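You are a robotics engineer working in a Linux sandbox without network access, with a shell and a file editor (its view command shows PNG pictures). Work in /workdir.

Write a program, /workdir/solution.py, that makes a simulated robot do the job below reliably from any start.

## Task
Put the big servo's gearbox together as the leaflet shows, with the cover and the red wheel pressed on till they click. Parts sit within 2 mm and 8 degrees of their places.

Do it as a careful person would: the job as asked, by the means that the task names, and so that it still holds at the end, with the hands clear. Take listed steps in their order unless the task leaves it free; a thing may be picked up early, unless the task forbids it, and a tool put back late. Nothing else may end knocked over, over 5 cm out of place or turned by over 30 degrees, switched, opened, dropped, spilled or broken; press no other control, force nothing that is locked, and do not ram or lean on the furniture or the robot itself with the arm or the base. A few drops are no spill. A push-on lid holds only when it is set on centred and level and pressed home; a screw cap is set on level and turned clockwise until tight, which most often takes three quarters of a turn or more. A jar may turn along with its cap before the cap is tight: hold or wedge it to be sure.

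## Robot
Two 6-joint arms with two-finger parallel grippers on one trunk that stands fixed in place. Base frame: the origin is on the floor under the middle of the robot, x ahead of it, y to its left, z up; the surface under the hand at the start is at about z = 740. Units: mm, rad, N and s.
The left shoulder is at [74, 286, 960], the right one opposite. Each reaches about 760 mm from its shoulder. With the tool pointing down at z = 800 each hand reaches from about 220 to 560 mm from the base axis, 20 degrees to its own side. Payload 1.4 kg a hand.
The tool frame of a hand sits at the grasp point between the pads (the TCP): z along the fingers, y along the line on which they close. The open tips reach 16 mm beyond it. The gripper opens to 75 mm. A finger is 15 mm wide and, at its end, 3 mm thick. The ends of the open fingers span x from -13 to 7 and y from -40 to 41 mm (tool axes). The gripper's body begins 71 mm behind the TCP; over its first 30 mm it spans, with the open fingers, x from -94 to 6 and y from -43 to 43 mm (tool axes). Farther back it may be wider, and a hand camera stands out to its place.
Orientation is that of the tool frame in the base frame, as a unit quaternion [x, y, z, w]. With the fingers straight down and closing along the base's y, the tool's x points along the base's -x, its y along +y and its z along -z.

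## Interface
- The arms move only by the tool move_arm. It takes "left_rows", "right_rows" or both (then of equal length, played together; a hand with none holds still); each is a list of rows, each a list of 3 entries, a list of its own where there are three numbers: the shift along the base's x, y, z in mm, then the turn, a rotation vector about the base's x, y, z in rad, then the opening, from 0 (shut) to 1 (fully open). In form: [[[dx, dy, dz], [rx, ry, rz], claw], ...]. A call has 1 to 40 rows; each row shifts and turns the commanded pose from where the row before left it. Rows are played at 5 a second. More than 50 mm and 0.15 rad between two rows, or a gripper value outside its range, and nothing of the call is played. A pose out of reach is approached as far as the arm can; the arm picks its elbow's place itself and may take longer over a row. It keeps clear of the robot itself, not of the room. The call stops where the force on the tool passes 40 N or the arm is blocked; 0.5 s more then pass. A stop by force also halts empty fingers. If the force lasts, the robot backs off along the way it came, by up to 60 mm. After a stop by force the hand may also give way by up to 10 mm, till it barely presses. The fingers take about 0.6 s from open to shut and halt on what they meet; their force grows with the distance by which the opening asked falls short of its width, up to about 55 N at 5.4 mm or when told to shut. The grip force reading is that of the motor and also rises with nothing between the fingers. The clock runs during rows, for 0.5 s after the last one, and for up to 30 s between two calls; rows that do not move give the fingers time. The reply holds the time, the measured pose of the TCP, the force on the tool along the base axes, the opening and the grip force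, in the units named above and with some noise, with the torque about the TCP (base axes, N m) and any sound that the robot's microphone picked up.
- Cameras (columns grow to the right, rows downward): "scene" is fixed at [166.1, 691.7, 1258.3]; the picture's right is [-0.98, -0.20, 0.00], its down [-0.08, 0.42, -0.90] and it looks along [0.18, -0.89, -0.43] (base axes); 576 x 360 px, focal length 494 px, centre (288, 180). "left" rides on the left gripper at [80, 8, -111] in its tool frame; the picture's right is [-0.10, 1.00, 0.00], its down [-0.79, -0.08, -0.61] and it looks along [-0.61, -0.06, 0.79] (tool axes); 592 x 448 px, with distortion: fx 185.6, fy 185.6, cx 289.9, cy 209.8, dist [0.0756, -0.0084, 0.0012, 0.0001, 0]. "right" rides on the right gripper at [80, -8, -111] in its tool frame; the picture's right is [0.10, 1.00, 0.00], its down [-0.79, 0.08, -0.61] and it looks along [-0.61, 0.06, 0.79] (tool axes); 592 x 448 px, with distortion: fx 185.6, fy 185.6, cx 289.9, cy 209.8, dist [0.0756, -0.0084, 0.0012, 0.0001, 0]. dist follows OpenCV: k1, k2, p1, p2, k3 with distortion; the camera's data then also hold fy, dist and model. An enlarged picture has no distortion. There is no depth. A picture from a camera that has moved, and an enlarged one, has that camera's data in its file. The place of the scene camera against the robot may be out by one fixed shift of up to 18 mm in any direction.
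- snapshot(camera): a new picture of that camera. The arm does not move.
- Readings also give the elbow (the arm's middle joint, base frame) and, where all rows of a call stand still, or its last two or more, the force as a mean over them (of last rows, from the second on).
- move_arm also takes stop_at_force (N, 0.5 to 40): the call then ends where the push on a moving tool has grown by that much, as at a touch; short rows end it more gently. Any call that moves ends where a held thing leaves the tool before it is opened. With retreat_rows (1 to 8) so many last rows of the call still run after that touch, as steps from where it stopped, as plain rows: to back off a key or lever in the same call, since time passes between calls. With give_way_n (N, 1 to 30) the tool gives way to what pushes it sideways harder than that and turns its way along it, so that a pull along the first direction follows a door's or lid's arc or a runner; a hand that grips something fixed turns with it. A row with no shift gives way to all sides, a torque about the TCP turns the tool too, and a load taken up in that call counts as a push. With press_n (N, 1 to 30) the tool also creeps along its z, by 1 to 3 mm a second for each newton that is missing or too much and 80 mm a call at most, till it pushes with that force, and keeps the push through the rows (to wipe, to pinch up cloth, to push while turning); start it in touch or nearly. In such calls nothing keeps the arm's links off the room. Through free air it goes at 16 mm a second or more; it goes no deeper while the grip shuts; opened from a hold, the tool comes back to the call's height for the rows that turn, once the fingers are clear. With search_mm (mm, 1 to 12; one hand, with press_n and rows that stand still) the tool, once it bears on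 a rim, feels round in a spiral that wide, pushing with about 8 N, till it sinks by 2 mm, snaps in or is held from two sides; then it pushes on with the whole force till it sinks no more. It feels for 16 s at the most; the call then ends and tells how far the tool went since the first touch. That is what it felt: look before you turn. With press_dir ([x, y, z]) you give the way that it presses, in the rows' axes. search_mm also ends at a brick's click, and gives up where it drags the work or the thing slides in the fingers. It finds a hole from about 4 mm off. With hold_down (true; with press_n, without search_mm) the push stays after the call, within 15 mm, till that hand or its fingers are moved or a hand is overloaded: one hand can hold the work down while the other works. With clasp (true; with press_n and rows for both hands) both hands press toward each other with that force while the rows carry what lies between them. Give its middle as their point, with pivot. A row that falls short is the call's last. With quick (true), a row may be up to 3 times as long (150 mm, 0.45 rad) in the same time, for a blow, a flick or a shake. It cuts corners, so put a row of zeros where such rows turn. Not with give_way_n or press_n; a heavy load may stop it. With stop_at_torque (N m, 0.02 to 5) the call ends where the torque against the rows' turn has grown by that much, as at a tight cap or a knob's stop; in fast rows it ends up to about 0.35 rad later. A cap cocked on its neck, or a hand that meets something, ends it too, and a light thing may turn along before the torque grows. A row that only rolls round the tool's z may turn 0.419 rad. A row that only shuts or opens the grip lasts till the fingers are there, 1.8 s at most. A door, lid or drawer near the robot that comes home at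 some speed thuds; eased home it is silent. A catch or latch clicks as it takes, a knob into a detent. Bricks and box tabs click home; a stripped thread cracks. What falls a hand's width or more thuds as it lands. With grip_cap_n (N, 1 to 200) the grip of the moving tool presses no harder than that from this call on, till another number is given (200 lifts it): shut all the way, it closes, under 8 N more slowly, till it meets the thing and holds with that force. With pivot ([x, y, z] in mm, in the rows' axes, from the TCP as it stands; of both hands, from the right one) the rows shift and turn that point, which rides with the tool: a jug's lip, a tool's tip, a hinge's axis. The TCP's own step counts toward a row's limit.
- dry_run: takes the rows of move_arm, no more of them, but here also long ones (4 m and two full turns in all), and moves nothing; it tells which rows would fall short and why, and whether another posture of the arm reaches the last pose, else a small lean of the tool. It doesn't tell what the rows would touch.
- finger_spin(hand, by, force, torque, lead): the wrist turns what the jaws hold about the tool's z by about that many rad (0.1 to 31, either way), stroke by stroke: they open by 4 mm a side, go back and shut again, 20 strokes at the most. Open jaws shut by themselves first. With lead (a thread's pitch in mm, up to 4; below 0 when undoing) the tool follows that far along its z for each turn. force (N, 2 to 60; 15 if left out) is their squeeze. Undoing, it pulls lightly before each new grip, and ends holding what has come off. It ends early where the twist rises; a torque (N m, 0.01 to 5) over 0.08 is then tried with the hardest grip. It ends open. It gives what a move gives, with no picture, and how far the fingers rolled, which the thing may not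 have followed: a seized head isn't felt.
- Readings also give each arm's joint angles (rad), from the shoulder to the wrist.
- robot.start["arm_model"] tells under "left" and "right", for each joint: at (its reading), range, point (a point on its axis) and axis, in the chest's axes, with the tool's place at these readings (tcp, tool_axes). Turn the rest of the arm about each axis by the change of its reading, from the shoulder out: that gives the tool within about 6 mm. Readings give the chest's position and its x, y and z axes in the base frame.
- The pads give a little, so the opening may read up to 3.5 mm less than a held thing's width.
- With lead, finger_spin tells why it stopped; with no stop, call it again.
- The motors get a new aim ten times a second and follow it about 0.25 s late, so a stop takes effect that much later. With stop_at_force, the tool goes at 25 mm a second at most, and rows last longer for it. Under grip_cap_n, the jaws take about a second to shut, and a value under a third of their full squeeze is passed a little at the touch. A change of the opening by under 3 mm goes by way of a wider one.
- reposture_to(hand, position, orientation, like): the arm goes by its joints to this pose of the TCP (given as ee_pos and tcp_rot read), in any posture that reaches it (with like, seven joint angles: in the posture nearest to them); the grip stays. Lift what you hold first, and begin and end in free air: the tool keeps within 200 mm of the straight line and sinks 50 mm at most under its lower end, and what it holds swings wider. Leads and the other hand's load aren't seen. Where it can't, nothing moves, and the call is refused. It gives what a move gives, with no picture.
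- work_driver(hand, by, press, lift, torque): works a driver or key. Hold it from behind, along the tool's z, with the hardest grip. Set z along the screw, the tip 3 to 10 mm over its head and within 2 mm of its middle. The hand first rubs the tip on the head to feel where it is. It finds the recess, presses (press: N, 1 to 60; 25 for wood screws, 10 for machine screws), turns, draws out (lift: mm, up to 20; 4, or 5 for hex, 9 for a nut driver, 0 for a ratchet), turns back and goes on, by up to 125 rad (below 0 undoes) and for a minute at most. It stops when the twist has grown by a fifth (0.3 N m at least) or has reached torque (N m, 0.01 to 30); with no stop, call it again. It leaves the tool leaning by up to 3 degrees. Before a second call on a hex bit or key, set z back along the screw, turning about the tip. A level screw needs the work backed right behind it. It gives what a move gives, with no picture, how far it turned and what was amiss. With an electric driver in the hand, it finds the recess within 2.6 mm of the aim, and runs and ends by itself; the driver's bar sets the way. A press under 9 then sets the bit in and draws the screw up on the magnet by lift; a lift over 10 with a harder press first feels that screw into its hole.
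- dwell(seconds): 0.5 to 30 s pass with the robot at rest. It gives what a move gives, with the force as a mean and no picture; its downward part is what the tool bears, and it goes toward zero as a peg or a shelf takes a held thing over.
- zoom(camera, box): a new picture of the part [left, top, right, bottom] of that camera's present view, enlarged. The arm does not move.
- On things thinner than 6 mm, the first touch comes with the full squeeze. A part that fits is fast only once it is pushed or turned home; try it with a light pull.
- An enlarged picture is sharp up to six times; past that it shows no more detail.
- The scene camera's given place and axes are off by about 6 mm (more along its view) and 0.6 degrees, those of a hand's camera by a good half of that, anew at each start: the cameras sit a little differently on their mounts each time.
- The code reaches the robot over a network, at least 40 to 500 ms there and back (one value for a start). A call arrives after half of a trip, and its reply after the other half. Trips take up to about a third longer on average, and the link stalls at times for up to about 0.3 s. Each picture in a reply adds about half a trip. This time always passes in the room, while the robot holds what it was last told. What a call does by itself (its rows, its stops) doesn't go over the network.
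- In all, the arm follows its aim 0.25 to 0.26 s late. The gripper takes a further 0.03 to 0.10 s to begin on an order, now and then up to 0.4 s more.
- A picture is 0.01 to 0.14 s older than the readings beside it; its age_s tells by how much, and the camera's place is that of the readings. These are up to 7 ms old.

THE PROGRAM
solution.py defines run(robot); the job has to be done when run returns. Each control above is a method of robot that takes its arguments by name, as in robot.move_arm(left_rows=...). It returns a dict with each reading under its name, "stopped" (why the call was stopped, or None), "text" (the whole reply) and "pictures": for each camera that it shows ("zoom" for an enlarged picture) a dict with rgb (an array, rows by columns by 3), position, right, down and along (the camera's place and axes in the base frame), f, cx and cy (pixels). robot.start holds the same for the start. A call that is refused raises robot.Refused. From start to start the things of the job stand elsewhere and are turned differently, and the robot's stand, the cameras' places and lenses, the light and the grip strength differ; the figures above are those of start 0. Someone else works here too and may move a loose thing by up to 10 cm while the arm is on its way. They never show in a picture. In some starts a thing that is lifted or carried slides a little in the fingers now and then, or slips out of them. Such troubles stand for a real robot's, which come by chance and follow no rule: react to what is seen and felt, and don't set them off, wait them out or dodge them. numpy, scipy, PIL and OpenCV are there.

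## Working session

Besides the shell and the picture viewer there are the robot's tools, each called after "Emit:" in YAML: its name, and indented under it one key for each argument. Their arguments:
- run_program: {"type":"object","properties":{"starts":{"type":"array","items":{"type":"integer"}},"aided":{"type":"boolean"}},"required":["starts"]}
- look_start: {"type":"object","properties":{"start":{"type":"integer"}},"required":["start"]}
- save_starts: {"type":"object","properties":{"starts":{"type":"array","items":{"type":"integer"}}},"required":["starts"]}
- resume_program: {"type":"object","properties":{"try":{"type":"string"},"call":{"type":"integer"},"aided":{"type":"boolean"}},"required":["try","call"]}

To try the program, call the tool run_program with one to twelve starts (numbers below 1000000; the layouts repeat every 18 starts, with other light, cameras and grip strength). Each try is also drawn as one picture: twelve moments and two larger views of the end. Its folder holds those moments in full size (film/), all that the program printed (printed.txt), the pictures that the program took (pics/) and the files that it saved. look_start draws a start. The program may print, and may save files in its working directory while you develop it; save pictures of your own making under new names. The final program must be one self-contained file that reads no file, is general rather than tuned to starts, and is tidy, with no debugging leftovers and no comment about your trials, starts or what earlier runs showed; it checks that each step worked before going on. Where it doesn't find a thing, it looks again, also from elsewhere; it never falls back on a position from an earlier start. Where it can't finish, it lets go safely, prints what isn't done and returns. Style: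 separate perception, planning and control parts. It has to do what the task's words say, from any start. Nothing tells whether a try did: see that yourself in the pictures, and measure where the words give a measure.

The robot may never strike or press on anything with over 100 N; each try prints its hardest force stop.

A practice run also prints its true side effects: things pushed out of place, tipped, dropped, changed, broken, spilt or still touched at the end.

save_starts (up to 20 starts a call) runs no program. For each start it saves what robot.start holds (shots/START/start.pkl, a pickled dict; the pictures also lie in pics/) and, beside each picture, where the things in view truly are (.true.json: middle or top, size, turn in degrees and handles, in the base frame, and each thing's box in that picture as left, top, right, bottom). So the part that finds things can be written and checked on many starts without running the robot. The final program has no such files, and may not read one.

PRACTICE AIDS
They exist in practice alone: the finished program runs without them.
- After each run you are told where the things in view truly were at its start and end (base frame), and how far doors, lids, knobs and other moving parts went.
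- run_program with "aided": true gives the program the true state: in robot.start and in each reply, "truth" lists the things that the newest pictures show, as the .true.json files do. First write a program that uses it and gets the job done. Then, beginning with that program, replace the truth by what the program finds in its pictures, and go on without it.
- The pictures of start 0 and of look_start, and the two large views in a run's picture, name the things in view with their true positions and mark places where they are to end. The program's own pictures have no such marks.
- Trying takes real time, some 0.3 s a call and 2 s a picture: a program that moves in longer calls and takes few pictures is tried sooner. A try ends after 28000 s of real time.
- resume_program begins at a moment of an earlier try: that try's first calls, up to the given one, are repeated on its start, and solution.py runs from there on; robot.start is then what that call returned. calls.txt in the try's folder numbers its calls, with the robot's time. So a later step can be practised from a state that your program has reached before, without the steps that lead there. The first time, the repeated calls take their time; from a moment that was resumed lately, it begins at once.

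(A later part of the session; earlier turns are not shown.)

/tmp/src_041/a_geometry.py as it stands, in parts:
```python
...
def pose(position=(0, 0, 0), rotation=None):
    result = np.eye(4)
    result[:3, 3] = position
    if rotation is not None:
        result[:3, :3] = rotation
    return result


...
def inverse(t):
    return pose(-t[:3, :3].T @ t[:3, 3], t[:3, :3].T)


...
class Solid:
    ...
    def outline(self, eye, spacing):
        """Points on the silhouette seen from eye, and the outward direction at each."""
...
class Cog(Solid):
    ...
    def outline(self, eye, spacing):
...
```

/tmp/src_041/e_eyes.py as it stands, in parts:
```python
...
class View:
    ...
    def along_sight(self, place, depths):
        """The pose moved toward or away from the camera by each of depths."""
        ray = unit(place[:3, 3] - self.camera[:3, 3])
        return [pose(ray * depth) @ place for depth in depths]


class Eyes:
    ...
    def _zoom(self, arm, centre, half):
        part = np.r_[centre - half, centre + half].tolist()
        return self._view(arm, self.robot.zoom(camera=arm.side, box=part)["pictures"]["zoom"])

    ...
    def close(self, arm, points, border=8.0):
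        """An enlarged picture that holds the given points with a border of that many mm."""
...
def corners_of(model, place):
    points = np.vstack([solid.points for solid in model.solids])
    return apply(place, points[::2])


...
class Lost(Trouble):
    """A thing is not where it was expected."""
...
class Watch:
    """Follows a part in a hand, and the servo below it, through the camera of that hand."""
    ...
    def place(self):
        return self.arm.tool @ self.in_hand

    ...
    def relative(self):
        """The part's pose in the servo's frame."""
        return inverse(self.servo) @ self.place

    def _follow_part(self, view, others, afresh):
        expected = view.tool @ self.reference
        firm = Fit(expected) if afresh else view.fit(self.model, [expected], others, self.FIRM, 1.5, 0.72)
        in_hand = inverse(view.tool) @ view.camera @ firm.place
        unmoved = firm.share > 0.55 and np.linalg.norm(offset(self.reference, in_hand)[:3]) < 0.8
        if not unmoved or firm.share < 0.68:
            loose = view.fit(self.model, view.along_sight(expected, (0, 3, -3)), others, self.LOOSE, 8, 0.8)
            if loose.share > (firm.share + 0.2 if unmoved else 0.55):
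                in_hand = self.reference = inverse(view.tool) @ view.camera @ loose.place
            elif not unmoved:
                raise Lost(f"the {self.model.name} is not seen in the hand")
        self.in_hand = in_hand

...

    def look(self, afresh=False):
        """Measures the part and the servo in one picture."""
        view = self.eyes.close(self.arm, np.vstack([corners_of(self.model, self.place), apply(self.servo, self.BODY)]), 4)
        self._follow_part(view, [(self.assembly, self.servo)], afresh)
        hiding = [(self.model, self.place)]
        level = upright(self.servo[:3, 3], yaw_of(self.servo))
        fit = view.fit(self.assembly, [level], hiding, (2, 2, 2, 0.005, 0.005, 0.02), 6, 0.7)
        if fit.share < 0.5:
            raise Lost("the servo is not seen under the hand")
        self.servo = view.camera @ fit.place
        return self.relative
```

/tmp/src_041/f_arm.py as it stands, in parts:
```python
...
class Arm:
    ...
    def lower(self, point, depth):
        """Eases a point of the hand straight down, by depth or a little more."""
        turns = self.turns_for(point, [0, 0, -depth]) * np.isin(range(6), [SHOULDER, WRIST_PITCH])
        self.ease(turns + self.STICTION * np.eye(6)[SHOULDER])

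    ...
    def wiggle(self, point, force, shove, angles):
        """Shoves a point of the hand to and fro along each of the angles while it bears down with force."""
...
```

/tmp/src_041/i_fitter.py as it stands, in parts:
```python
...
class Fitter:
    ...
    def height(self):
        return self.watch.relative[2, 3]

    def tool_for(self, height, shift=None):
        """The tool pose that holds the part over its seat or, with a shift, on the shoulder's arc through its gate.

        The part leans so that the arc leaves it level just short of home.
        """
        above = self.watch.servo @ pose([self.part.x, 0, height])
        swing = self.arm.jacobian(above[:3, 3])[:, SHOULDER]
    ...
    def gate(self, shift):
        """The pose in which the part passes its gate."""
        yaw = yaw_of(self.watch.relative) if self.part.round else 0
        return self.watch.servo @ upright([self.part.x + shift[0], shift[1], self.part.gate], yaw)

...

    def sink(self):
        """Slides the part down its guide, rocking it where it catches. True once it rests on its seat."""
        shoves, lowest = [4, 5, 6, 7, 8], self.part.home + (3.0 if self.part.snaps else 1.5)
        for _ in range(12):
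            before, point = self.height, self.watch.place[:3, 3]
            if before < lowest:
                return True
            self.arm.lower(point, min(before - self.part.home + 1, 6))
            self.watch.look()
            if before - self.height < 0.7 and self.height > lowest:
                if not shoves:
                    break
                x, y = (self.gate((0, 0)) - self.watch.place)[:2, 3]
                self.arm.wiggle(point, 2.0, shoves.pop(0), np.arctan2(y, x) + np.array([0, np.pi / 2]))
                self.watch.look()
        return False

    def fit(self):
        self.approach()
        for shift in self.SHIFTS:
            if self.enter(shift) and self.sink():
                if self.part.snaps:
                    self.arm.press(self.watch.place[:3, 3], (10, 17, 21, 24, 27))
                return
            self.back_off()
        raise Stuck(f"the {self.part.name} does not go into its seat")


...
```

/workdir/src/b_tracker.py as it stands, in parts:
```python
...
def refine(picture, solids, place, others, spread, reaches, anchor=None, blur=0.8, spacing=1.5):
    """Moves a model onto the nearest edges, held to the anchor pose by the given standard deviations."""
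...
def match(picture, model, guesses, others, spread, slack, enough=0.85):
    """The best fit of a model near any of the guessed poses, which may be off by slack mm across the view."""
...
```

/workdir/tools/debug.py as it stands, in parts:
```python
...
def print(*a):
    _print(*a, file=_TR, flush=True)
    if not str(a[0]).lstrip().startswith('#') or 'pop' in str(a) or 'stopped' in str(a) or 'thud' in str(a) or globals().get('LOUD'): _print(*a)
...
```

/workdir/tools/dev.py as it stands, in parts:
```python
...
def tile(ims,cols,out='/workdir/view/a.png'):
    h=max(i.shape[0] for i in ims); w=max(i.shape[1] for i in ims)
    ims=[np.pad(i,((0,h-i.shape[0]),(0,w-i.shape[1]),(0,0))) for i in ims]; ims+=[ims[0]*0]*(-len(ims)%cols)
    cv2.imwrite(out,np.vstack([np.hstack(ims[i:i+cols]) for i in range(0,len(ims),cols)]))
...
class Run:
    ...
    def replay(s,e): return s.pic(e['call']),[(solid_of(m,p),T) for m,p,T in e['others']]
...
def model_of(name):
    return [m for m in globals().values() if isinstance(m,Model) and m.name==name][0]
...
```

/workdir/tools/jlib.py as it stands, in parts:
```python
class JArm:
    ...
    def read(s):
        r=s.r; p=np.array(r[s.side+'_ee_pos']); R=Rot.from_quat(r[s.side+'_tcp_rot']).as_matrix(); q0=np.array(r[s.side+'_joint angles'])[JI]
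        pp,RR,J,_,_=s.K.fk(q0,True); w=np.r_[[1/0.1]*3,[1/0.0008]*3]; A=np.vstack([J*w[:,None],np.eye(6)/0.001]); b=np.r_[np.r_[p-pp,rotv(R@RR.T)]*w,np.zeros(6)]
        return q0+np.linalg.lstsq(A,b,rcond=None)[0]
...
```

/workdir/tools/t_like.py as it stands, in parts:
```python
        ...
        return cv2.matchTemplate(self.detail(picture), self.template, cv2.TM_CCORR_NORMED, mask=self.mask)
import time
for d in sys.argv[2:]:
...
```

```bash
cd /workdir && cat > tools/t_noshift.py <<'EOF'
exec(open('/workdir/tools/t_like.py').read().split('import time')[0])
rng=np.random.default_rng(0)
for d in sys.argv[2:]:
  R=Run(d)
  for name in sys.argv[1].split(','):
    M=model_of(name); rows=[]; L=None
    for e in R.M:
        if e['model']!=name: continue
        if tuple(e['spread'])==Watch.LOOSE and not any(m=='deck' for m,_,_ in e['others']):
            ref=e['place']; L=1
        if tuple(e['spread'])==Watch.FIRM and L is not None and len(rows)<6:
            pic,oth=R.replay(e); row=[refine(pic,M.solids,ref,oth,Watch.FIRM,[3,2],spacing=M.spacing).share]
            for s in (0.5,1.0,1.5,2.5):
                row.append(max(refine(pic,M.solids,ref@pose([s*np.cos(a),s*np.sin(a),0]),oth,Watch.FIRM,[3,2],spacing=M.spacing).share for a in np.arange(4)*np.pi/2))
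            row.append(max(refine(pic,M.solids,ref@pose([0,0,s]),oth,Watch.FIRM,[3,2],spacing=M.spacing).share for s in (-1.5,1.5,-3,3)))
            rows.append(row)
    rows=np.array(rows); print(d[-8:],name[:5],'true min',rows[:,0].min().round(2),'shifted max',rows[:,1:].max(0))
EOF
time python3 tools/t_noshift.py "nylon gear,output gear" 042_start109 042_start100 042_start101 042_start102 042_start103 042_start104
```

```text
start109 nylon true min 0.54 shifted max [0.48 0.21 0.36 0.19 0.44]
start109 outpu true min 0.74 shifted max [0.76 0.36 0.38 0.2  0.35]
start100 nylon true min 0.76 shifted max [0.52 0.36 0.36 0.3  0.39]
start100 outpu true min 0.91 shifted max [0.63 0.31 0.33 0.29 0.33]
start101 nylon true min 0.77 shifted max [0.57 0.31 0.37 0.27 0.37]
start101 outpu true min 0.9 shifted max [0.58 0.32 0.33 0.26 0.4 ]
start102 nylon true min 0.78 shifted max [0.77 0.47 0.35 0.35 0.45]
start102 outpu true min 0.89 shifted max [0.61 0.31 0.37 0.24 0.32]
start103 nylon true min 0.75 shifted max [0.53 0.36 0.42 0.19 0.48]
start103 outpu true min 0.85 shifted max [0.51 0.29 0.29 0.24 0.42]
start104 nylon true min 0.72 shifted max [0.63 0.38 0.41 0.15 0.38]
start104 outpu true min 0.84 shifted max [0.49 0.29 0.26 0.16 0.42]
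real	0m59.485s
user	0m59.528s
sys	0m0.112s
```

```bash
cd /workdir && grep -n "red w" runs/042_start104/trace.txt | head -40; for s in 100 101 102 103 105 106 107 108 110 111; do echo == $s; grep "red w" runs/042_start$s/trace.txt | grep -E "ease|wiggle" | cut -c1-120; done
```

```text
44:#196 PLAN red wheel at [291. -51.] yaw 7 tilt 0: right grip 30.0 cost 0.1 pitch 0.0 yaw 87->39 
48:#213 red w grip,go      F -2 held [  4.71   0.1  -20.37] [ 0.8 -0. ] w 28.6 0.79
49:#217 red w go           rel [  2.93   0.03 114.08] tilt [0.8 1.6] yaw -119.7 F -1 held [  4.66   0.13 -20.4 ] [ 0.8 -0. ] w 28.6 0.93 0.98
50:#220 red w go           rel [ 1.53  0.44 98.03] tilt [0.8 1.5] yaw -119.7 F 1 held [  4.64   0.11 -20.41] [ 0.8 -0. ] w 28.6 0.94 0.97
51:#223 red w go           rel [ 1.56 -0.18 87.34] tilt [0.5 0.8] yaw -119.8 F 1 held [  4.64   0.12 -20.41] [ 0.8 -0. ] w 28.6 0.94 0.96
52:#233 red w creep,creep,creep,creep,creep,creep,creep,creep,creep rel [ 1.23 -3.4  88.02] tilt [1.3 1. ] yaw -119.7 F -1 held [  4.65   0.1  -20.41] [ 0.8 -0. ] w 28.6 0.97 0.96
53:#240 red w creep,creep,creep,creep,creep,creep rel [ 2.1  -2.46 88.26] tilt [0.9 1.1] yaw -119.7 F -0 held [  4.64   0.11 -20.41] [ 0.8 -0. ] w 28.6 0.96 0.97
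54:#242 red w ease         rel [-0.47  0.78 76.33] tilt [ 0.3 -0.6] yaw -119.6 F 2 held [  4.65   0.11 -20.39] [ 0.8 -0. ] w 28.6 0.88 0.98
55:#244 red w ease         rel [-0.53  0.86 76.25] tilt [ 0.3 -0.6] yaw -119.4 F 5 held [  4.65   0.12 -20.39] [ 0.8 -0. ] w 28.6 0.83 0.98
56:#246 red w wiggle       rel [-15.75   4.8   69.1 ] tilt [ 0.7 -4.1] yaw -119.7 F 1 held [  4.68   0.08 -20.36] [ 0.8 -0.1] w 28.6 0.70 0.99
57:#265 SEATED red wheel False t 465 [ 10.1  -0.  -71.9  -0.2  -0.2   4.8] 0.90 0.91 0.94
58:#265 PLAN red wheel at [389. -49.] yaw 98 tilt 0: right grip 30.0 cost 5.1 pitch -0.24 yaw 57->19 
63:#280 red w grip,go      F -2 held [  1.17   0.07 -21.14] [-13.8  -0.5] w 28.6 0.96
64:#284 red w go           rel [  0.61   0.24 111.28] tilt [ 1.4 -0.5] yaw -30.1 F -0 held [  1.17   0.07 -21.16] [-13.8  -0.5] w 28.6 0.95 0.98
65:#287 red w go           rel [ 1.17  0.02 95.94] tilt [ 1.5 -0.6] yaw -30.2 F 1 held [  1.16   0.07 -21.17] [-13.8  -0.5] w 28.6 0.96 0.97
66:#290 red w go           rel [ 0.27  0.64 86.16] tilt [ 1.  -0.5] yaw -29.9 F 1 held [  1.15   0.07 -21.17] [-13.8  -0.5] w 28.6 0.98 0.97
67:#294 red w creep,creep,creep rel [ 0.84 -1.5  86.05] tilt [ 1.3 -1. ] yaw -30.2 F 0 held [  1.16   0.06 -21.17] [-13.8  -0.5] w 28.6 0.96 0.98
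68:#296 red w ease         rel [-0.71  0.67 75.1 ] tilt [ 0.1 -0.4] yaw -30.2 F -1 held [  1.16   0.07 -21.16] [-13.8  -0.5] w 28.6 0.99 0.97
70:#298 red w ease         rel [-0.05  0.29 71.9 ] tilt [ 0.  -0.3] yaw -30.2 F 3 held [  1.15   0.07 -21.17] [-13.8  -0.5] w 28.6 0.99 0.98
71:#306 SEATED red wheel True t 535 [ 0.1 -0.2 -0.2  0.6  0.1 -0.2] 0.99 0.96
== 100
#279 red w ease         rel [ 0.34  1.16 76.88] tilt [-0.6 -0.6] yaw -60.2 F -0 held [  0.25  -0.01 -20.06] [-13.   0.] 
#281 red w ease         rel [-0.03 -0.27 71.55] tilt [-0.6 -0.5] yaw -60.2 F 2 held [  0.25  -0.01 -20.07] [-13.   0.] w
== 101
#234 red w ease         rel [-0.65  1.02 75.13] tilt [-0.  -0.4] yaw -59.9 F -1 held [  3.49   0.07 -20.33] [0.1 0.1] w 
#236 red w ease         rel [-0.08  0.08 72.04] tilt [ 0.1 -0.4] yaw -60.0 F 2 held [  3.49   0.08 -20.32] [0.1 0.1] w 2
== 102
#220 red w ease         rel [ 0.27  0.99 76.53] tilt [0. 0.] yaw -89.7 F 1 held [  1.35  -0.18 -20.57] [-13.2   0.2] w 2
#222 red w ease         rel [-0.36 -0.08 71.49] tilt [0. 0.] yaw -89.8 F 1 held [  1.33  -0.2  -20.58] [-13.2   0.2] w 2
== 103
#348 red w ease         rel [-0.47  0.57 72.6 ] tilt [-0.8 -0.3] yaw -60.0 F -1 held [  1.59   0.03 -19.56] [-0.1  0.4] 
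== 105
#230 red w ease         rel [ 0.74  0.43 76.78] tilt [ 0.1 -0.5] yaw -120.2 F 4 held [  1.21  -0.19 -20.89] [-6.8  0.1] 
#232 red w ease         rel [ 0.65  0.3  76.66] tilt [ 0.1 -0.4] yaw -120.3 F 3 held [  1.2   -0.2  -20.89] [-6.8  0. ] 
#234 red w wiggle       rel [-0.34 -0.31 70.98] tilt [-0.  -0.5] yaw -120.3 F 2 held [  1.19  -0.2  -20.89] [-6.8  0. ] 
== 106
#223 red w ease         rel [ 0.82  0.85 76.52] tilt [0.3 0.1] yaw -90.0 F 4 held [  3.35  -0.49 -20.3 ] [0.9 1.6] w 28.
#225 red w ease         rel [ 0.72  0.7  76.35] tilt [0.3 0.1] yaw -89.8 F 7 held [  3.4   -0.5  -20.25] [1.  1.6] w 28.
#227 red w wiggle       rel [-1.58  0.43 73.14] tilt [-0.  -0.4] yaw -90.0 F 2 held [  3.39  -0.51 -20.26] [1.  1.6] w 2
== 107
#246 red w ease         rel [-0.19  0.74 73.4 ] tilt [-0.2 -0.2] yaw -119.9 F 0 held [  0.47   0.16 -19.85] [-13.5  -0.3
== 108
#256 red w ease         rel [-1.15  0.5  76.82] tilt [0.3 0.3] yaw -119.7 F 1 held [  2.33   0.05 -20.07] [0.5 0.5] w 28
#258 red w ease         rel [-1.07  0.44 76.74] tilt [0.3 0.2] yaw -119.7 F 5 held [  2.32   0.06 -20.07] [0.5 0.6] w 28
#260 red w wiggle       rel [ 0.31 -0.66 70.9 ] tilt [0.2 0.3] yaw -119.6 F 5 held [  2.32   0.04 -20.08] [0.5 0.6] w 28
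== 110
#273 red w ease         rel [-0.81  0.34 75.58] tilt [ 1.2 -0.1] yaw -150.1 F 0 held [  2.85   0.28 -19.87] [ 1.  -0.5] 
#275 red w ease         rel [ 0.56 -0.6  70.9 ] tilt [ 1.  -0.1] yaw -150.0 F 2 held [  2.85   0.3  -19.87] [ 1.  -0.5] 
== 111
#232 red w ease         rel [ 0.23  0.96 76.55] tilt [-0.4 -0.5] yaw -90.1 F 2 held [  1.9   -0.01 -19.2 ] [-0.2 -0.1] w
#234 red w ease         rel [ 0.12  0.87 76.45] tilt [-0.4 -0.5] yaw -90.0 F 5 held [  1.91   0.   -19.2 ] [-0.2 -0.1] w
#236 red w wiggle       rel [-0.42 -0.12 70.75] tilt [-0.4 -0.3] yaw -90.1 F 3 held [  1.89  -0.01 -19.2 ] [-0.2 -0.1] w
```

```bash
cd /workdir && python3 - <<'EOF'
import glob,re
import numpy as np
for d in sorted(glob.glob('runs/03[6-9]*')+glob.glob('runs/04*')):
    try: L=open(d+'/trace.txt').read().splitlines()
    except: continue
    out=[];prev=None
    for l in L:
        m=re.match(r'#(\d+) (\S+ ?w?) +(\S*) +rel \[ *(\S+) +(\S+) +(\S+) *\]',l)
        if not m: continue
        p=[float(m[i]) for i in (4,5,6)]
        if 'wiggle' in m[3]: out.append(f"{m[2].strip()}:({prev[0]:.1f},{prev[1]:.1f},{prev[2]:.1f})->({p[0]:.1f},{p[1]:.1f},{p[2]:.1f})")
        prev=p
    if out: print(d[5:],' '.join(out))
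EOF
```

```text
036_start52 cover:(-1.1,-1.4,52.4)->(1.3,-0.9,49.6)
037_start52 cover:(0.4,0.8,52.6)->(-0.7,1.7,51.1)
038_start40 cover:(-0.7,0.3,53.0)->(-1.6,-1.1,52.9) cover:(-1.6,-1.1,52.9)->(-1.0,-1.2,53.0) cover:(-1.1,-1.0,52.8)->(-0.4,-1.4,53.0) cover:(-0.4,-1.3,52.8)->(0.3,-0.9,52.8) cover:(0.1,-1.0,52.8)->(-0.2,0.3,47.9) red w:(-0.8,0.6,76.9)->(-1.0,-1.9,74.0)
038_start43 cover:(-0.9,0.6,53.1)->(-0.5,0.4,48.6)
038_start45 cover:(0.6,1.0,53.1)->(1.2,1.8,53.3) cover:(1.1,1.7,53.3)->(-0.2,0.9,50.4) red w:(0.2,0.9,76.8)->(-1.4,0.3,72.6)
038_start47 cover:(-1.1,-0.4,52.8)->(0.5,-2.2,51.4) cover:(0.4,-2.2,51.3)->(-0.2,0.1,45.1)
038_start50 cover:(-1.0,0.3,53.0)->(-1.8,-1.2,53.1) cover:(-1.7,-1.1,52.9)->(-1.1,-1.3,53.0) cover:(-1.3,-1.1,52.9)->(-1.1,-1.1,53.0) cover:(-1.3,-0.9,52.9)->(1.4,-1.7,51.5)
038_start51 cover:(-1.0,0.2,52.9)->(-1.8,-0.2,52.9) cover:(-1.8,-0.1,52.9)->(-1.9,-0.3,53.0) cover:(-1.9,-0.3,52.9)->(-0.4,-2.1,53.2) cover:(-1.7,-0.8,52.9)->(-1.2,-1.2,53.0) cover:(-1.6,-0.9,52.9)->(-1.3,-2.2,52.9) red w:(0.9,0.4,76.7)->(-0.9,0.8,73.8)
038_start55 cover:(1.2,0.3,53.8)->(2.0,0.9,54.1) cover:(1.9,0.8,53.9)->(1.0,0.3,49.7)
038_start64 cover:(-0.1,0.3,53.5)->(0.3,0.2,48.0)
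038_start71 cover:(0.3,0.8,53.2)->(-1.5,-0.2,53.2) cover:(-1.6,-0.2,53.2)->(-0.7,-2.1,53.3) cover:(-0.8,-2.0,53.2)->(-1.1,-2.0,53.2) cover:(-1.5,-2.0,53.2)->(-1.0,-2.3,53.3) cover:(-1.2,-2.0,53.2)->(-1.4,-1.9,53.2) cover:(-0.5,0.0,53.1)->(0.5,-0.6,50.9)
041_start50 cover:(2.8,0.3,54.3)->(0.9,0.4,49.2) red w:(-0.1,0.7,76.5)->(-0.7,-0.5,73.1)
041_start54 cover:(1.0,1.1,53.2)->(1.4,1.9,53.2) cover:(1.5,1.8,53.4)->(0.0,0.7,50.7) red w:(-0.8,0.2,76.4)->(0.6,-0.9,70.7)
041_start60 cover:(0.8,0.9,53.0)->(0.5,0.2,48.1)
042_start100 cover:(0.6,1.9,52.9)->(0.4,0.2,46.6)
042_start101 cover:(-0.9,1.4,53.0)->(-0.9,0.1,49.4)
042_start102 cover:(0.5,-0.2,53.4)->(2.0,0.6,50.3)
042_start103 cover:(-0.9,0.4,52.9)->(-1.6,-0.8,53.0) cover:(-1.6,-0.6,53.0)->(-1.2,-0.6,52.9) cover:(-1.2,-0.6,52.8)->(-1.2,-0.9,53.0) cover:(-1.4,-0.7,52.8)->(-1.0,-0.4,52.8) cover:(-1.0,-0.5,52.8)->(-1.6,-0.4,52.8) cover:(-0.4,1.1,52.6)->(-0.1,0.5,47.3)
042_start104 cover:(0.4,0.8,52.8)->(0.2,0.3,50.2) red w:(-0.5,0.9,76.2)->(-15.8,4.8,69.1)
042_start105 cover:(-0.9,0.5,52.9)->(-1.2,-0.9,50.3) red w:(0.7,0.3,76.7)->(-0.3,-0.3,71.0)
042_start106 cover:(-0.2,0.1,52.5)->(-1.5,-2.0,51.1) cover:(-1.5,-1.8,50.7)->(0.3,-0.3,45.7) red w:(0.7,0.7,76.3)->(-1.6,0.4,73.1)
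042_start107 cover:(0.2,-0.2,53.3)->(0.9,0.3,46.6)
042_start108 cover:(1.0,0.2,52.9)->(0.6,1.1,50.8) red w:(-1.1,0.4,76.7)->(0.3,-0.7,70.9)
042_start109 cover:(1.4,1.4,53.2)->(1.4,1.4,53.4) cover:(0.9,0.8,53.3)->(0.0,0.4,49.5)
042_start110 cover:(1.2,1.3,53.1)->(-0.9,1.3,52.1) cover:(-1.1,0.8,52.0)->(-3.1,-1.1,51.7) cover:(-2.8,-0.9,51.6)->(0.0,-0.1,45.8)
042_start111 cover:(0.9,1.0,53.3)->(0.0,0.5,49.5) red w:(0.1,0.9,76.5)->(-0.4,-0.1,70.8)
```

```bash
cd /workdir && python3 - <<'EOF'
import re
p='src/e_eyes.py'; s=open(p).read()
a=s.index('    def _follow_part'); b=s.index('    def look(self, afresh=False):')
s=s[:a]+'''    def _follow_part(self, view, others, gain):
        """Takes the part to have moved in the fingers only if that explains so much more of its outline."""
        expected, into_tool = view.tool @ self.reference, inverse(view.tool) @ view.camera
        fit = view.fit(self.model, [expected], others, self.FIRM, 0.3, 0.72)
        if fit.share + gain < 0.9:
            loose = view.fit(self.model, view.along_sight(expected, (0, 3, -3)), others, self.LOOSE, 8, 0.8)
            if loose.share > max(fit.share + gain, 0.55):
                fit, self.reference = loose, into_tool @ loose.place
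            elif fit.share < 0.47:
                raise Lost(f"the {self.model.name} is not seen in the hand")
        self.in_hand = into_tool @ fit.place

    def look_at_part(self):
        self._follow_part(self.eyes.close(self.arm, corners_of(self.model, self.place), 12), (), -0.1)

'''+s[b:]
s=s.replace("self._follow_part(view, [(self.assembly, self.servo)], afresh)","self._follow_part(view, [(self.assembly, self.servo)], 0.1 if afresh else 0.2)")
open(p,'w').write(s)
p='src/i_fitter.py'; s=open(p).read()
old=s[s.index('    def sink(self):'):s.index('    def fit(self):')]
new='''    def sink(self):
        """Slides the part down its guide, rocking it where it catches. True once it rests on its seat."""
        shoves, bearing = ([2.5, 3, 4, 5], 3.0) if self.part.round else ([4, 5, 6, 7, 8], 2.0)
        lowest = self.part.home + (3.0 if self.part.snaps else 1.5)
        for _ in range(12):
            before, point = self.height, self.watch.place[:3, 3]
            if self.astray > 4.5:
                break
            if before < lowest:
                return True
            self.arm.lower(point, min(before - self.part.home + 1, 6))
            self.watch.look()
            if before - self.height < 0.7 and self.height > lowest:
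                if not shoves:
                    break
                x, y = (self.gate((0, 0)) - self.watch.place)[:2, 3]
                self.arm.wiggle(point, bearing, shoves.pop(0), np.arctan2(y, x) + np.array([0, np.pi / 2]))
                self.watch.look()
        return False

'''
s=s.replace(old,new)
s=s.replace('''        return self.watch.relative[2, 3]

''','''        return self.watch.relative[2, 3]

    @property
    def astray(self):
        """How far the part is to the side of its seat."""
        return np.linalg.norm((self.watch.relative - self.part.seat)[:2, 3])

''')
open(p,'w').write(s)
EOF
tools/build.sh; cat tools/brief.py
```

```text
1883 solution.py
import sys,re,glob
for d in sorted(glob.glob(f'runs/{sys.argv[1]}*')):
    print('==',d); seq=[]
    def out():
        if seq: print('   ',' '.join(seq)); seq.clear()
    for l in open((glob.glob(d+'/trace.txt')+[d+'/printed.txt'])[0]):
        l=l.rstrip(); m=re.match(r'#(\d+) (nylon|outpu|cover|red w) (\S*) +rel \[([^\]]*)\]',l)
        if m:
            v=[float(x) for x in m[4].split()]; a=m[3][:1]+(str(m[3].count('creep')) if 'creep' in m[3] else ''); seq.append(f"{a}({v[0]:.1f},{v[1]:.1f},{v[2]:.0f})" if len(sys.argv)>2 else f"{a}{v[2]:.0f}")
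        elif 'heard' in l: seq.append(l.split()[-1].upper())
        elif re.match(r'#\d+  at',l): seq.append('at' if len(sys.argv)<=2 else 'at'+re.search(r'tool (\[.*\])',l)[1])
        elif re.match(r'#\d+ \S+.*held',l): seq.append('held'+re.sub(r' +',' ',l.split('held')[1]))
        else: out(); print(re.sub(r' +',' ',l)[:170])
    out()
```

Emit:
run_program:
  starts: [109,104,41,54,36,50]

```text
start 109: the program ran to its end; ended at 527 s after 296 calls; force stops 0; side effects: none; picture: runs/043_start109/film.png
truly, at the start (base frame, mm): nylon gear middle [364.0, 137.0, 746.0], turned -130.0 degrees; output gear middle [253.0, 131.0, 753.0], turned -154.0 degrees; gear cover middle [343.0, -61.0, 751.0], turned 88.0 degrees; servo wheel middle [475.0, -87.0, 745.0], turned 116.0 degrees; new propeller middle [395.0, -250.0, 746.0], turned 0.0 degrees; spinner nut middle [330.0, -315.0, 755.0], turned -90.0 degrees; cracked propeller middle [265.0, -390.0, 746.0], turned -90.0 degrees; leaflet middle [654.0, 98.0, 873.0], turned -87.0 degrees
truly, at the end (base frame, mm): nylon gear middle [435.0, 79.0, 798.0], turned -133.0 degrees; output gear middle [435.0, 60.0, 806.0], turned -106.0 degrees; gear cover middle [435.0, 70.0, 797.0], turned -90.0 degrees; servo wheel middle [435.0, 60.0, 818.0], turned 120.0 degrees; cracked propeller middle [265.0, -390.0, 746.0], turned -90.0 degrees; spinner nut middle [330.0, -315.0, 755.0], turned -90.0 degrees; new propeller middle [395.0, -250.0, 746.0], turned 0.0 degrees; scrap tray middle [385.0, -595.0, 752.0], turned -90.0 degrees; leaflet middle [684.0, -420.0, 873.0], turned -90.0 degrees
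the cover is not where it was
The gearbox is together.

start 104: the program ran to its end; ended at 404 s after 238 calls; force stops 0; side effects: none; picture: runs/043_start104/film.png
truly, at the start (base frame, mm): nylon gear middle [417.0, -235.0, 746.0], turned 67.0 degrees; output gear middle [392.0, -162.0, 753.0], turned 38.0 degrees; gear cover middle [253.0, -147.0, 751.0], turned -76.0 degrees; servo wheel middle [283.0, -59.0, 745.0], turned 134.0 degrees; new propeller middle [345.0, -350.0, 746.0], turned 0.0 degrees; spinner nut middle [280.0, -415.0, 755.0], turned -90.0 degrees; cracked propeller middle [215.0, -490.0, 746.0], turned -90.0 degrees; leaflet middle [632.0, -47.0, 873.0], turned -99.0 degrees; leaflet middle [634.0, -520.0, 873.0], turned -90.0 degrees
truly, at the end (base frame, mm): nylon gear middle [385.0, -21.0, 798.0], turned 115.0 degrees; output gear middle [385.0, -40.0, 806.0], turned 51.0 degrees; gear cover middle [385.0, -30.0, 797.0], turned -90.0 degrees; servo wheel middle [385.0, -40.0, 818.0], turned 91.0 degrees; spinner nut middle [280.0, -415.0, 755.0], turned -90.0 degrees; cracked propeller middle [215.0, -490.0, 746.0], turned -90.0 degrees; new propeller middle [345.0, -350.0, 746.0], turned 0.0 degrees; scrap tray middle [335.0, -695.0, 752.0], turned -90.0 degrees; leaflet middle [634.0, -520.0, 873.0], turned -90.0 degrees
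The gearbox is together.

start 41: the program ran to its end; ended at 499 s after 318 calls; force stops 0; side effects: none; picture: runs/043_start41/film.png
truly, at the start (base frame, mm): nylon gear middle [227.0, 57.0, 746.0], turned 66.0 degrees; output gear middle [337.0, 84.0, 753.0], turned -85.0 degrees; gear cover middle [234.0, -36.0, 751.0], turned -83.0 degrees; servo wheel middle [305.0, -82.0, 745.0], turned 106.0 degrees; new propeller middle [345.0, -350.0, 746.0], turned 0.0 degrees; leaflet middle [610.0, -20.0, 873.0], turned -89.0 degrees; spinner nut middle [280.0, -415.0, 755.0], turned -90.0 degrees; cracked propeller middle [215.0, -490.0, 746.0], turned -90.0 degrees
truly, at the end (base frame, mm): nylon gear middle [385.0, -21.0, 798.0], turned 143.0 degrees; output gear middle [385.0, -40.0, 806.0], turned -98.0 degrees; gear cover middle [385.0, -30.0, 797.0], turned -90.0 degrees; servo wheel middle [385.0, -40.0, 818.0], turned 120.0 degrees; spinner nut middle [280.0, -415.0, 755.0], turned -90.0 degrees; cracked propeller middle [215.0, -490.0, 746.0], turned -90.0 degrees; new propeller middle [345.0, -350.0, 746.0], turned 0.0 degrees; scrap tray middle [335.0, -695.0, 752.0], turned -90.0 degrees; leaflet middle [634.0, -520.0, 873.0], turned -90.0 degrees
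The gearbox is together.

start 54: the program ran to its end; ended at 469 s after 283 calls; force stops 0; side effects: none; picture: runs/043_start54/film.png
truly, at the start (base frame, mm): nylon gear middle [366.0, -244.0, 746.0], turned -35.0 degrees; output gear middle [247.0, 86.0, 753.0], turned -68.0 degrees; gear cover middle [244.0, -28.0, 751.0], turned 28.0 degrees; servo wheel middle [459.0, -116.0, 745.0], turned -132.0 degrees; new propeller middle [345.0, -350.0, 746.0], turned 0.0 degrees; spinner nut middle [280.0, -415.0, 755.0], turned -90.0 degrees; cracked propeller middle [215.0, -490.0, 746.0], turned -90.0 degrees; leaflet middle [659.0, -6.0, 873.0], turned -103.0 degrees
truly, at the end (base frame, mm): nylon gear middle [385.0, -21.0, 798.0], turned -2.0 degrees; output gear middle [385.0, -40.0, 806.0], turned -119.0 degrees; gear cover middle [385.0, -30.0, 797.0], turned -90.0 degrees; servo wheel middle [385.0, -40.0, 818.0], turned -150.0 degrees; spinner nut middle [280.0, -415.0, 755.0], turned -90.0 degrees; new propeller middle [345.0, -350.0, 746.0], turned 0.0 degrees; cracked propeller middle [215.0, -490.0, 746.0], turned -90.0 degrees; scrap tray middle [335.0, -695.0, 752.0], turned -90.0 degrees; leaflet middle [634.0, -520.0, 873.0], turned -90.0 degrees
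The gearbox is together.

start 36: the program ran to its end; ended at 442 s after 285 calls; force stops 0; side effects: none; picture: runs/043_start36/film.png
truly, at the start (base frame, mm): nylon gear middle [366.0, -244.0, 746.0], turned -35.0 degrees; output gear middle [247.0, 86.0, 753.0], turned -68.0 degrees; gear cover middle [244.0, -28.0, 751.0], turned 28.0 degrees; servo wheel middle [459.0, -116.0, 745.0], turned -132.0 degrees; new propeller middle [345.0, -350.0, 746.0], turned 0.0 degrees; spinner nut middle [280.0, -415.0, 755.0], turned -90.0 degrees; cracked propeller middle [215.0, -490.0, 746.0], turned -90.0 degrees; leaflet middle [659.0, -6.0, 873.0], turned -103.0 degrees
truly, at the end (base frame, mm): nylon gear middle [385.0, -21.0, 798.0], turned -2.0 degrees; output gear middle [385.0, -40.0, 806.0], turned -115.0 degrees; gear cover middle [385.0, -30.0, 797.0], turned -90.0 degrees; servo wheel middle [385.0, -40.0, 818.0], turned -150.0 degrees; spinner nut middle [280.0, -415.0, 755.0], turned -90.0 degrees; new propeller middle [345.0, -350.0, 746.0], turned 0.0 degrees; cracked propeller middle [215.0, -490.0, 746.0], turned -90.0 degrees; scrap tray middle [335.0, -695.0, 752.0], turned -90.0 degrees; leaflet middle [634.0, -520.0, 873.0], turned -90.0 degrees
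The gearbox is together.

start 50: the program ran to its end; ended at 392 s after 249 calls; force stops 0; side effects: none; picture: runs/043_start50/film.png
truly, at the start (base frame, mm): nylon gear middle [417.0, -235.0, 746.0], turned 67.0 degrees; output gear middle [392.0, -162.0, 753.0], turned 38.0 degrees; gear cover middle [253.0, -147.0, 751.0], turned -76.0 degrees; servo wheel middle [283.0, -59.0, 745.0], turned 134.0 degrees; new propeller middle [345.0, -350.0, 746.0], turned 0.0 degrees; spinner nut middle [280.0, -415.0, 755.0], turned -90.0 degrees; cracked propeller middle [215.0, -490.0, 746.0], turned -90.0 degrees; leaflet middle [632.0, -47.0, 873.0], turned -99.0 degrees
truly, at the end (base frame, mm): nylon gear middle [385.0, -21.0, 798.0], turned 73.0 degrees; output gear middle [385.0, -40.0, 806.0], turned 52.0 degrees; gear cover middle [385.0, -30.0, 797.0], turned -90.0 degrees; servo wheel middle [385.0, -40.0, 818.0], turned 90.0 degrees; spinner nut middle [280.0, -415.0, 755.0], turned -90.0 degrees; cracked propeller middle [215.0, -490.0, 746.0], turned -90.0 degrees; new propeller middle [345.0, -350.0, 746.0], turned 0.0 degrees; scrap tray middle [335.0, -695.0, 752.0], turned -90.0 degrees; leaflet middle [634.0, -520.0, 873.0], turned -90.0 degrees
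The gearbox is together.
```

```bash
cd /workdir && cp -r src /tmp/src_043 && python3 tools/brief.py 043 | cut -c1-400
```

```text
== runs/043_start104
#28 calibrated right [ -5. 2. -5. -55. -37. -39. 2. 0. 4. 6. 1. 5.] [399. -24. 739.] 91 n 6
#52 calibrated left [-35. -17. 47. -15. 17. 6. 4. 1. 3. 8. 1. -1.] [393. -17. 739.] 92 n 11
#52 PLAN nylon gear at [ 431. -222.] yaw 0 tilt 0: right grip 10.9 cost 0.2 pitch 0.0 yaw 12->61
    at at at held [ 3.64 0.01 -22.86] [-0.1 -0.1] w 7.8 0.74 0.73 g96 g80 g69 c169 e57 e51
#93 SEATED nylon gear True t 165 [-0.6 0.4 0.6 -0.1 -0.1 -0.1] 0.93 0.99
#93 PLAN output gear at [ 405. -149.] yaw 0 tilt 0: right grip 8.8 cost 0.0 pitch 0.0 yaw 24->39
    at at at held [ 2.39 0.08 -29.81] [ 0.2 -0.1] w 7.2 0.87 0.81 g96 g77 g67 c467 e57 e51
#133 SEATED output gear True t 225 [ 0.1 -0.3 -0.9 0.8 0.3 0.2] 0.95 0.93
#133 PLAN cover at [ 264. -140.] yaw 106 tilt 0: left grip 38.0 cost 1.4 pitch -0.12 yaw 286->272
    at at at at held [ 0.31 0.07 -23.06] [-7.3 -0.4] w 37.6 0.80 0.91 g92 g78 g68 c367 e53 e53 w49 SNAP e46
#189 SEATED cover True t 311 [ 0.2 -0.1 0.4 0.1 -0.4 -0.1] 0.93 1.00
#189 PLAN red wheel at [291. -51.] yaw 8 tilt 0: right grip 30.0 cost 0.1 pitch 0.0 yaw 87->39
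    at at at held [ 2.2 0.06 -20.4 ] [ 0.3 -0.1] w 28.3 0.77 0.79 g112 g98 g86 c286 c286 e76 e76 SNAP w71
#236 SEATED red wheel True t 398 [ 0.3 0. -0.6 0.4 -0.6 0.8] 1.00 0.94
The gearbox is together.
== runs/043_start109
#28 calibrated left [ 19. -0. 5. -19. 19. 13. -1. 2. 3. 5. -7. -0.] [436. 63. 739.] 89 n 6
#51 calibrated right [-37. 10. 12. 60. 20. -40. -2. 3. 0. 5. -1. 3.] [433. 59. 739.] 88 n 11
#51 PLAN nylon gear at [364. 129.] yaw -0 tilt 0: left grip 10.9 cost 0.1 pitch 0.0 yaw -29->-32
    at at at held [ 3.34 0.02 -22.11] [ 0. -0.3] w 7.9 0.67 0.69 g97 g80 g69 c169 e61 e52
#91 SEATED nylon gear True t 168 [ 0.2 0.6 0.6 -0. 0.1 -0.2] 0.86 0.95
#91 PLAN output gear at [254. 126.] yaw -11 tilt 0: left grip 8.8 cost 0.4 pitch -0.12 yaw -82->-34
    at at at held [ 1.88 0.06 -30.01] [-6.5 -0.6] w 7.4 0.87 0.94 g96 g80 g68 c268 c268 e55 e51
#132 SEATED output gear True t 230 [-0.2 -0.5 -0.5 0.1 -0.1 -0.4] 0.85 0.91
#140 PLAN cover at [337. -79.] yaw -94 tilt 0: right grip 38.0 cost 8.5 pitch 0.0 yaw 86->315 RELAY [280. 24.] 135
    at
the cover is not where it was
#159 PLAN cover at [283. -50.] yaw -105 tilt 0: right grip 38.0 cost 8.4 pitch 0.18 yaw 75->360 RELAY [280. 66.] 180
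    at at at held [ 3.62 0.06 -25.56] [ 9.7 -0.2] w 37.3 0.64 1.00
#186 PLAN cover at [280. 64.] yaw -179 tilt 0: left grip 38.0 cost 0.8 pitch 0.0 yaw 1->268
    at at at held [ 3.03 -0.08 -24.49] [-0.9 0.1] w 37.0 0.61 0.96 g96 g78 g72 c272 e53 e53 w51 SNAP e45
#231 SEATED cover True t 422 [-0. 0. 0.1 -0.3 -0.4 0.3] 0.81 0.99
#231 PLAN red wheel at [ 467. -109.] yaw 0 tilt 0: right grip 30.0 cost 2.0 pitch -0.24 yaw 25->43
    at at at at held [ 1.18 -0.01 -20.23] [-13.4 0.5] w 28.5 0.95 0.97 g117 g93 g85 c485 c385 e78 e77 e77 SNAP w71
#294 SEATED red wheel True t 520 [-0.1 -0. -0. 0.3 -0.1 0.3] 0.99 0.96
The gearbox is together.
== runs/043_start36
#28 calibrated right [-17. 3. 11. 2. 13. -17. 2. 5. 3. 3. 4. 3.] [387. -33. 739.] 90 n 7
#50 calibrated left [ 36. -1. 7. -43. 65. -37. -2. 3. 4. 10. 6. 4.] [388. -34. 739.] 89 n 12
#50 PLAN nylon gear at [ 366. -249.] yaw 2 tilt 0: right grip 10.9 cost 0.0 pitch 0.0 yaw 10->40
    at at at at at held [ 2.3 -0.01 -21.55] [-0.6 0. ] w 7.9 0.76 0.78 g97 g78 g67 c267 e57 e51
#97 SEATED nylon gear True t 148 [-0.4 0.1 -0. 0.1 0. -0.1] 0.96 0.99
#97 PLAN output gear at [254. 87.] yaw -12 tilt 0: right grip 8.8 cost 0.5 pitch 0.0 yaw 83->38
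    at at at held [ 3.35 0.08 -28.5 ] [ 1.3 -0.5] w 7.6 0.85 0.91 g93 g79 g67 c466 e56 e51
#137 SEATED output gear True t 203 [-0. -0. -0.5 0.1 0.1 -0.2] 0.97 0.98
#145 PLAN cover at [248. -32.] yaw -153 tilt 0: left grip 38.0 cost 8.9 pitch 0.18 yaw 27->270 RELAY [280. 74.] 90
    at at at at held [ 4.62 0.09 -27.59] [ 9.3 -0.1] w 37.0 0.39 0.99
#176 PLAN cover at [276. 76.] yaw 91 tilt 0: right grip 38.0 cost 0.5 pitch 0.0 yaw 91->89
    at at at at held [ 2.68 0.07 -23.5 ] [ 0.2 -0. ] w 37.5 0.98 1.00 g94 g78 g69 c269 e53 e53 w53 e53 w51 e51 w47 SNAP
#231 SEATED cover True t 364 [-0.2 -0. 0. 0.3 0.2 -0.1] 0.97 1.00
#231 PLAN red wheel at [ 460. -123.] yaw 1 tilt 0: right grip 30.0 cost 0.1 pitch 0.0 yaw 64->38
    at at at at at held [ 3.37 0.01 -19.42] [1.2 0.3] w 28.3 0.83 0.87 g112 g98 g84 c483 e76 SNAP e71
#283 SEATED red wheel True t 436 [ 0. 0. -0.3 0. -0.3 0. ] 1.00 0.95
The gearbox is together.
== runs/043_start41
#27 calibrated right [ -3. -4. 14. -18. 15. 10. -1. 1. -2. 2. 3. 4.] [388. -30. 739.] 91 n 7
#50 calibrated left [ 3. 3. 3. 12. 66. 10. 0. 3. -1. 11. -1. 2.] [386. -26. 739.] 91 n 12
#58 PLAN nylon gear at [228. 64.] yaw -1 tilt 0: right grip 10.9 cost 8.9 pitch 0.36 yaw 5->91 RELAY [294. -16.] 0
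    at at at at at held [ 5.48 0.13 -22.42] [19.3 -0.5] w 7.8 0.80 0.79
#91 PLAN nylon gear at [291. -19.] yaw 84 tilt 0: right grip 10.9 cost 0.0 pitch 0.0 yaw 51->41
    at at at held [ 3.5 0.13 -22.31] [-0.2 -0.6] w 7.8 0.81 0.84 g96 g79 g69 c269 e59 e51
#129 SEATED nylon gear True t 208 [-0.3 0.1 -0. 0. 0. 0.3] 0.97 1.00
#129 PLAN output gear at [337. 84.] yaw -1 tilt 0: right grip 8.8 cost 0.3 pitch -0.12 yaw 54->39
    at at at at at held [ -0.39 0.1 -29.43] [-5.8 -0.2] w 7.6 0.85 0.93 g94 g79 g67 c267 e56 e51
#175 SEATED output gear True t 269 [-0.1 -0.3 -0.1 -0.1 -0.1 0.6] 0.98 0.96
#183 PLAN cover at [236. -36.] yaw 97 tilt 0: right grip 70.0 cost 15.7 pitch 0.36 yaw 367->360 RELAY [ 350. -144.] 90
    at at at at at held [ 10.25 0.18 -25.25] [24.3 -0.1] w 69.4 0.31 0.92
#218 PLAN cover at [ 344. -146.] yaw 90 tilt 0: right grip 38.0 cost 0.7 pitch 0.0 yaw 90->91
    at at at held [ 1.82 -0.03 -23.53] [-0.6 0.4] w 37.4 0.95 0.98 g97 g79 g70 c170 e53 e53 w53 e53 w51 SNAP e45
#265 SEATED cover True t 422 [-0.1 -0.1 -0. 0.2 0.3 -0.1] 0.97 1.00
#265 PLAN red wheel at [306. -82.] yaw 7 tilt 0: right grip 30.0 cost 0.3 pitch -0.12 yaw 22->39
    at at at at held [ 1.83 0.17 -19.95] [-6.7 -0.8] w 28.4 0.99 1.00 g116 g99 g86 c986 c287 e77 SNAP e71
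#316 SEATED red wheel True t 493 [ 0.3 0.1 -0.2 0.1 -0.3 -0.1] 0.99 0.95
The gearbox is together.
== runs/043_start50
#29 calibrated right [ -6. 3. -7. -54. -37. -42. 0. -1. -0. 7. -0. -3.] [399. -24. 739.] 91 n 6
#52 calibrated left [-33. -14. 43. -14. 20. 8. -0. -0. 1. 2. 4. 2.] [394. -17. 739.] 92 n 11
#52 PLAN nylon gear at [ 431. -222.] yaw -0 tilt 0: right grip 10.9 cost 0.2 pitch 0.0 yaw 12->21
    at at at held [ 3.61 0.11 -21.32] [-0.2 -0.4] w 7.8 0.75 0.77 g97 g79 g71 c570 e56 e52
#95 SEATED nylon gear True t 158 [-0.4 0.6 0.9 0. -0.1 -0.5] 0.97 1.00
#95 PLAN output gear at [ 405. -149.] yaw 0 tilt 0: right grip 8.8 cost 0.0 pitch 0.0 yaw 24->39
    at at at at held [ 2.61 0.22 -29.28] [ 0.2 -0.3] w 7.6 0.90 0.85 g92 g78 g69 c369 e53 e51
#136 SEATED output gear True t 214 [ 0.1 -0.5 -0.5 0.5 0.3 0.1] 0.96 0.95
#136 PLAN cover at [ 265. -139.] yaw 106 tilt 0: left grip 38.0 cost 1.2 pitch -0.12 yaw 286->272
    at at at at at held [ 0.07 -0.02 -24.28] [-7.5 -0.1] w 37.6 0.85 0.88 g94 g79 g68 c168 e53 e52 w48 e46 SNAP
#200 SEATED cover True t 303 [ 0. -0. 0.1 0. -0.3 -0.5] 0.96 0.98
#200 PLAN red wheel at [292. -51.] yaw 6 tilt 0: right grip 30.0 cost 0.1 pitch 0.0 yaw 87->39
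    at at at at held [ 2.93 0.19 -19.2 ] [ 0.3 -0.4] w 28.3 0.76 0.77 g115 g97 g88 c288 e77 e77 w72 SNAP
#247 SEATED red wheel True t 386 [ 0.1 -0.2 -0.3 0.4 -0.4 0.6] 0.97 0.95
The gearbox is together.
== runs/043_start54
#28 calibrated right [-17. 1. 12. 4. 12. -20. -2. -2. -0. 9. 4. 3.] [387. -34. 739.] 90 n 7
#51 calibrated left [ 36. -0. 6. -44. 62. -44. 3. 4. 5. 3. -3. -4.] [388. -34. 739.] 89 n 12
#51 PLAN nylon gear at [ 366. -249.] yaw 1 tilt 0: right grip 10.9 cost 0.0 pitch 0.0 yaw 9->40
    at at at at at held [ 3.1 0.06 -21.92] [-0.4 0.2] w 7.7 0.75 0.77 g97 g80 g69 c369 e58 e51
#98 SEATED nylon gear True t 162 [-0.6 0.4 0.8 -0.1 -0. -0.2] 0.96 1.00
#98 PLAN output gear at [254. 87.] yaw -9 tilt 0: right grip 8.8 cost 0.7 pitch 0.0 yaw 83->38
    at at at held [ 2.44 0.2 -30.5 ] [ 0.7 -0.2] w 7.4 0.86 0.90 g95 g79 g68 c368 e55 e51
#137 SEATED output gear True t 219 [ 0.1 -0.3 -0.8 0.5 0.4 0.2] 0.97 0.93
#145 PLAN cover at [247. -33.] yaw -153 tilt 0: left grip 38.0 cost 9.0 pitch 0.18 yaw 27->270 RELAY [280. 76.] 90
    at at at at held [ 3.45 -0.16 -24.33] [8.8 0.2] w 37.3 0.76 0.97
#174 PLAN cover at [277. 77.] yaw 91 tilt 0: right grip 38.0 cost 0.5 pitch 0.0 yaw 91->89
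    at at at at held [ 2.24 0.31 -23.51] [-0.2 -0.3] w 37.5 0.91 0.99 g95 g79 g65 c265 c165 e53 e53 w53 e53 w53 e53 w48 e46 SNAP
#238 SEATED cover True t 390 [-0.2 0.1 0. 0.1 0.2 -0.4] 0.98 1.00
#238 PLAN red wheel at [ 459. -124.] yaw 0 tilt 0: right grip 30.0 cost 0.1 pitch 0.0 yaw 64->38
    at at at at held [ 2.84 0.15 -19.16] [0.1 0.4] w 28.4 0.80 0.80 g113 g98 g87 e77 e76 SNAP w71
#281 SEATED red wheel True t 462 [-0.1 0.1 -0.1 0.3 -0.4 0.6] 0.98 0.96
The gearbox is together.
```

View /workdir/runs/043_start109/film.png

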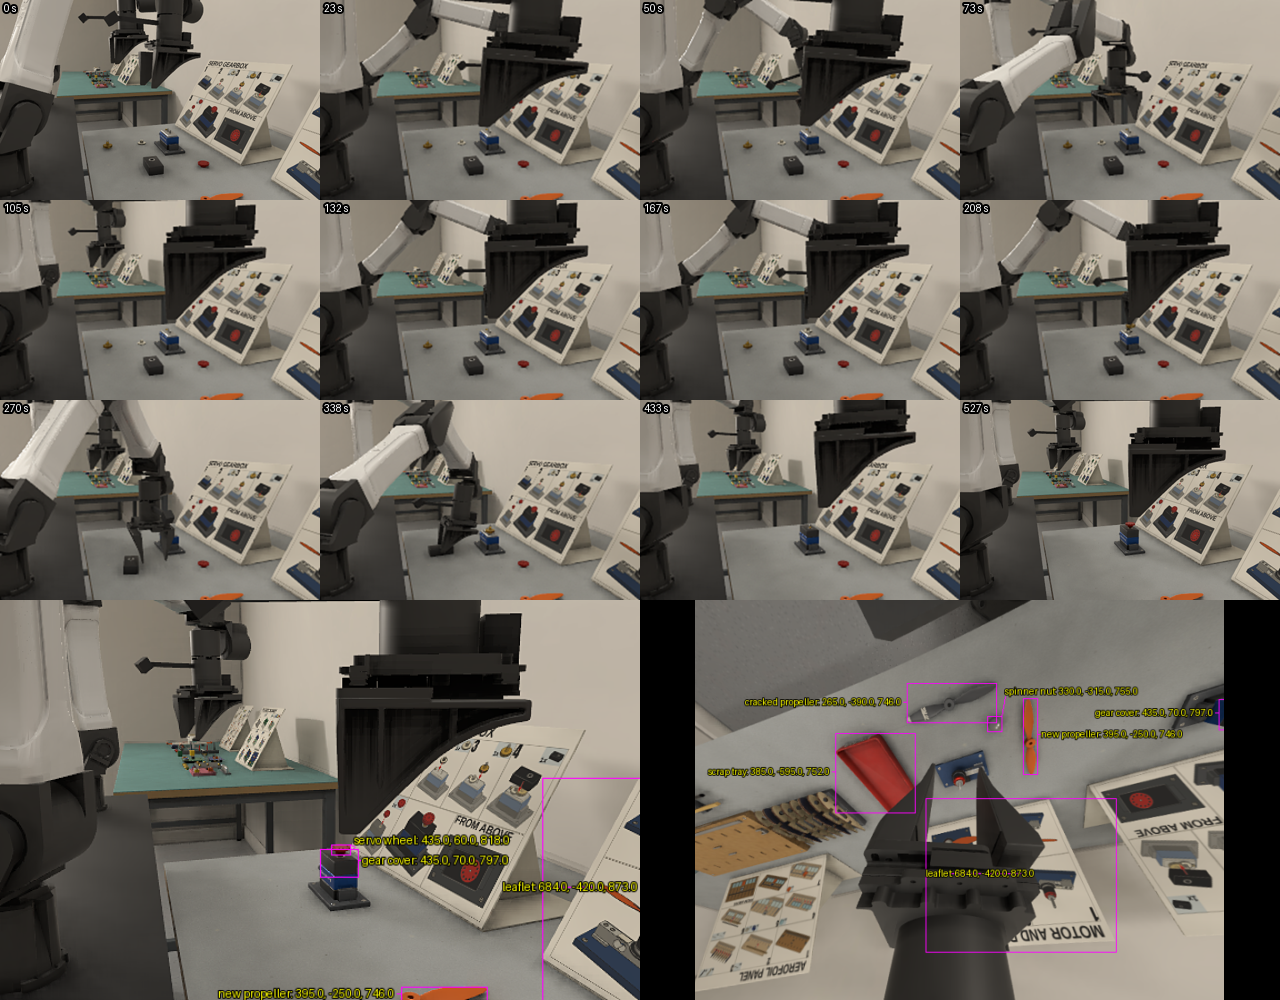

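```bash
cd /workdir && ls view | head -40; ls runs | head -12; ls runs/002*/pics runs/003*/pics | head -60
```

```text
a.png
b.png
ba.pkl
brass.png
c.png
cover.png
nylon.png
wheel.png
002_start0
003_start0
004_start0
005_start0
006_start0
006_start1
007_start0
007_start1
008_start0
009_start0
010_start0
011_start0
runs/002_start0/pics:
000_left.json
000_left.png
000_right.json
000_right.png
000_scene.json
000_scene.png
001_zoom.json
001_zoom.png
002_zoom.json
002_zoom.png
003_zoom.json
003_zoom.png
004_zoom.json
004_zoom.png
005_zoom.json
005_zoom.png
006_zoom.json
006_zoom.png
007_zoom.json
007_zoom.png

runs/003_start0/pics:
000_left.json
000_left.png
000_right.json
000_right.png
000_scene.json
000_scene.png
003_zoom.json
003_zoom.png
006_zoom.json
006_zoom.png
008_zoom.json
008_zoom.png
009_zoom.json
009_zoom.png
010_zoom.json
010_zoom.png
```

```bash
cd /workdir && python3 - <<'EOF'
exec(open('tools/dev.py').read())
fs=sorted(glob.glob('runs/002_start0/pics/00[1-7]_zoom.png'))
tile([cv2.imread(f) for f in fs[:6]],3)
EOF
```

```text
(no output)
```

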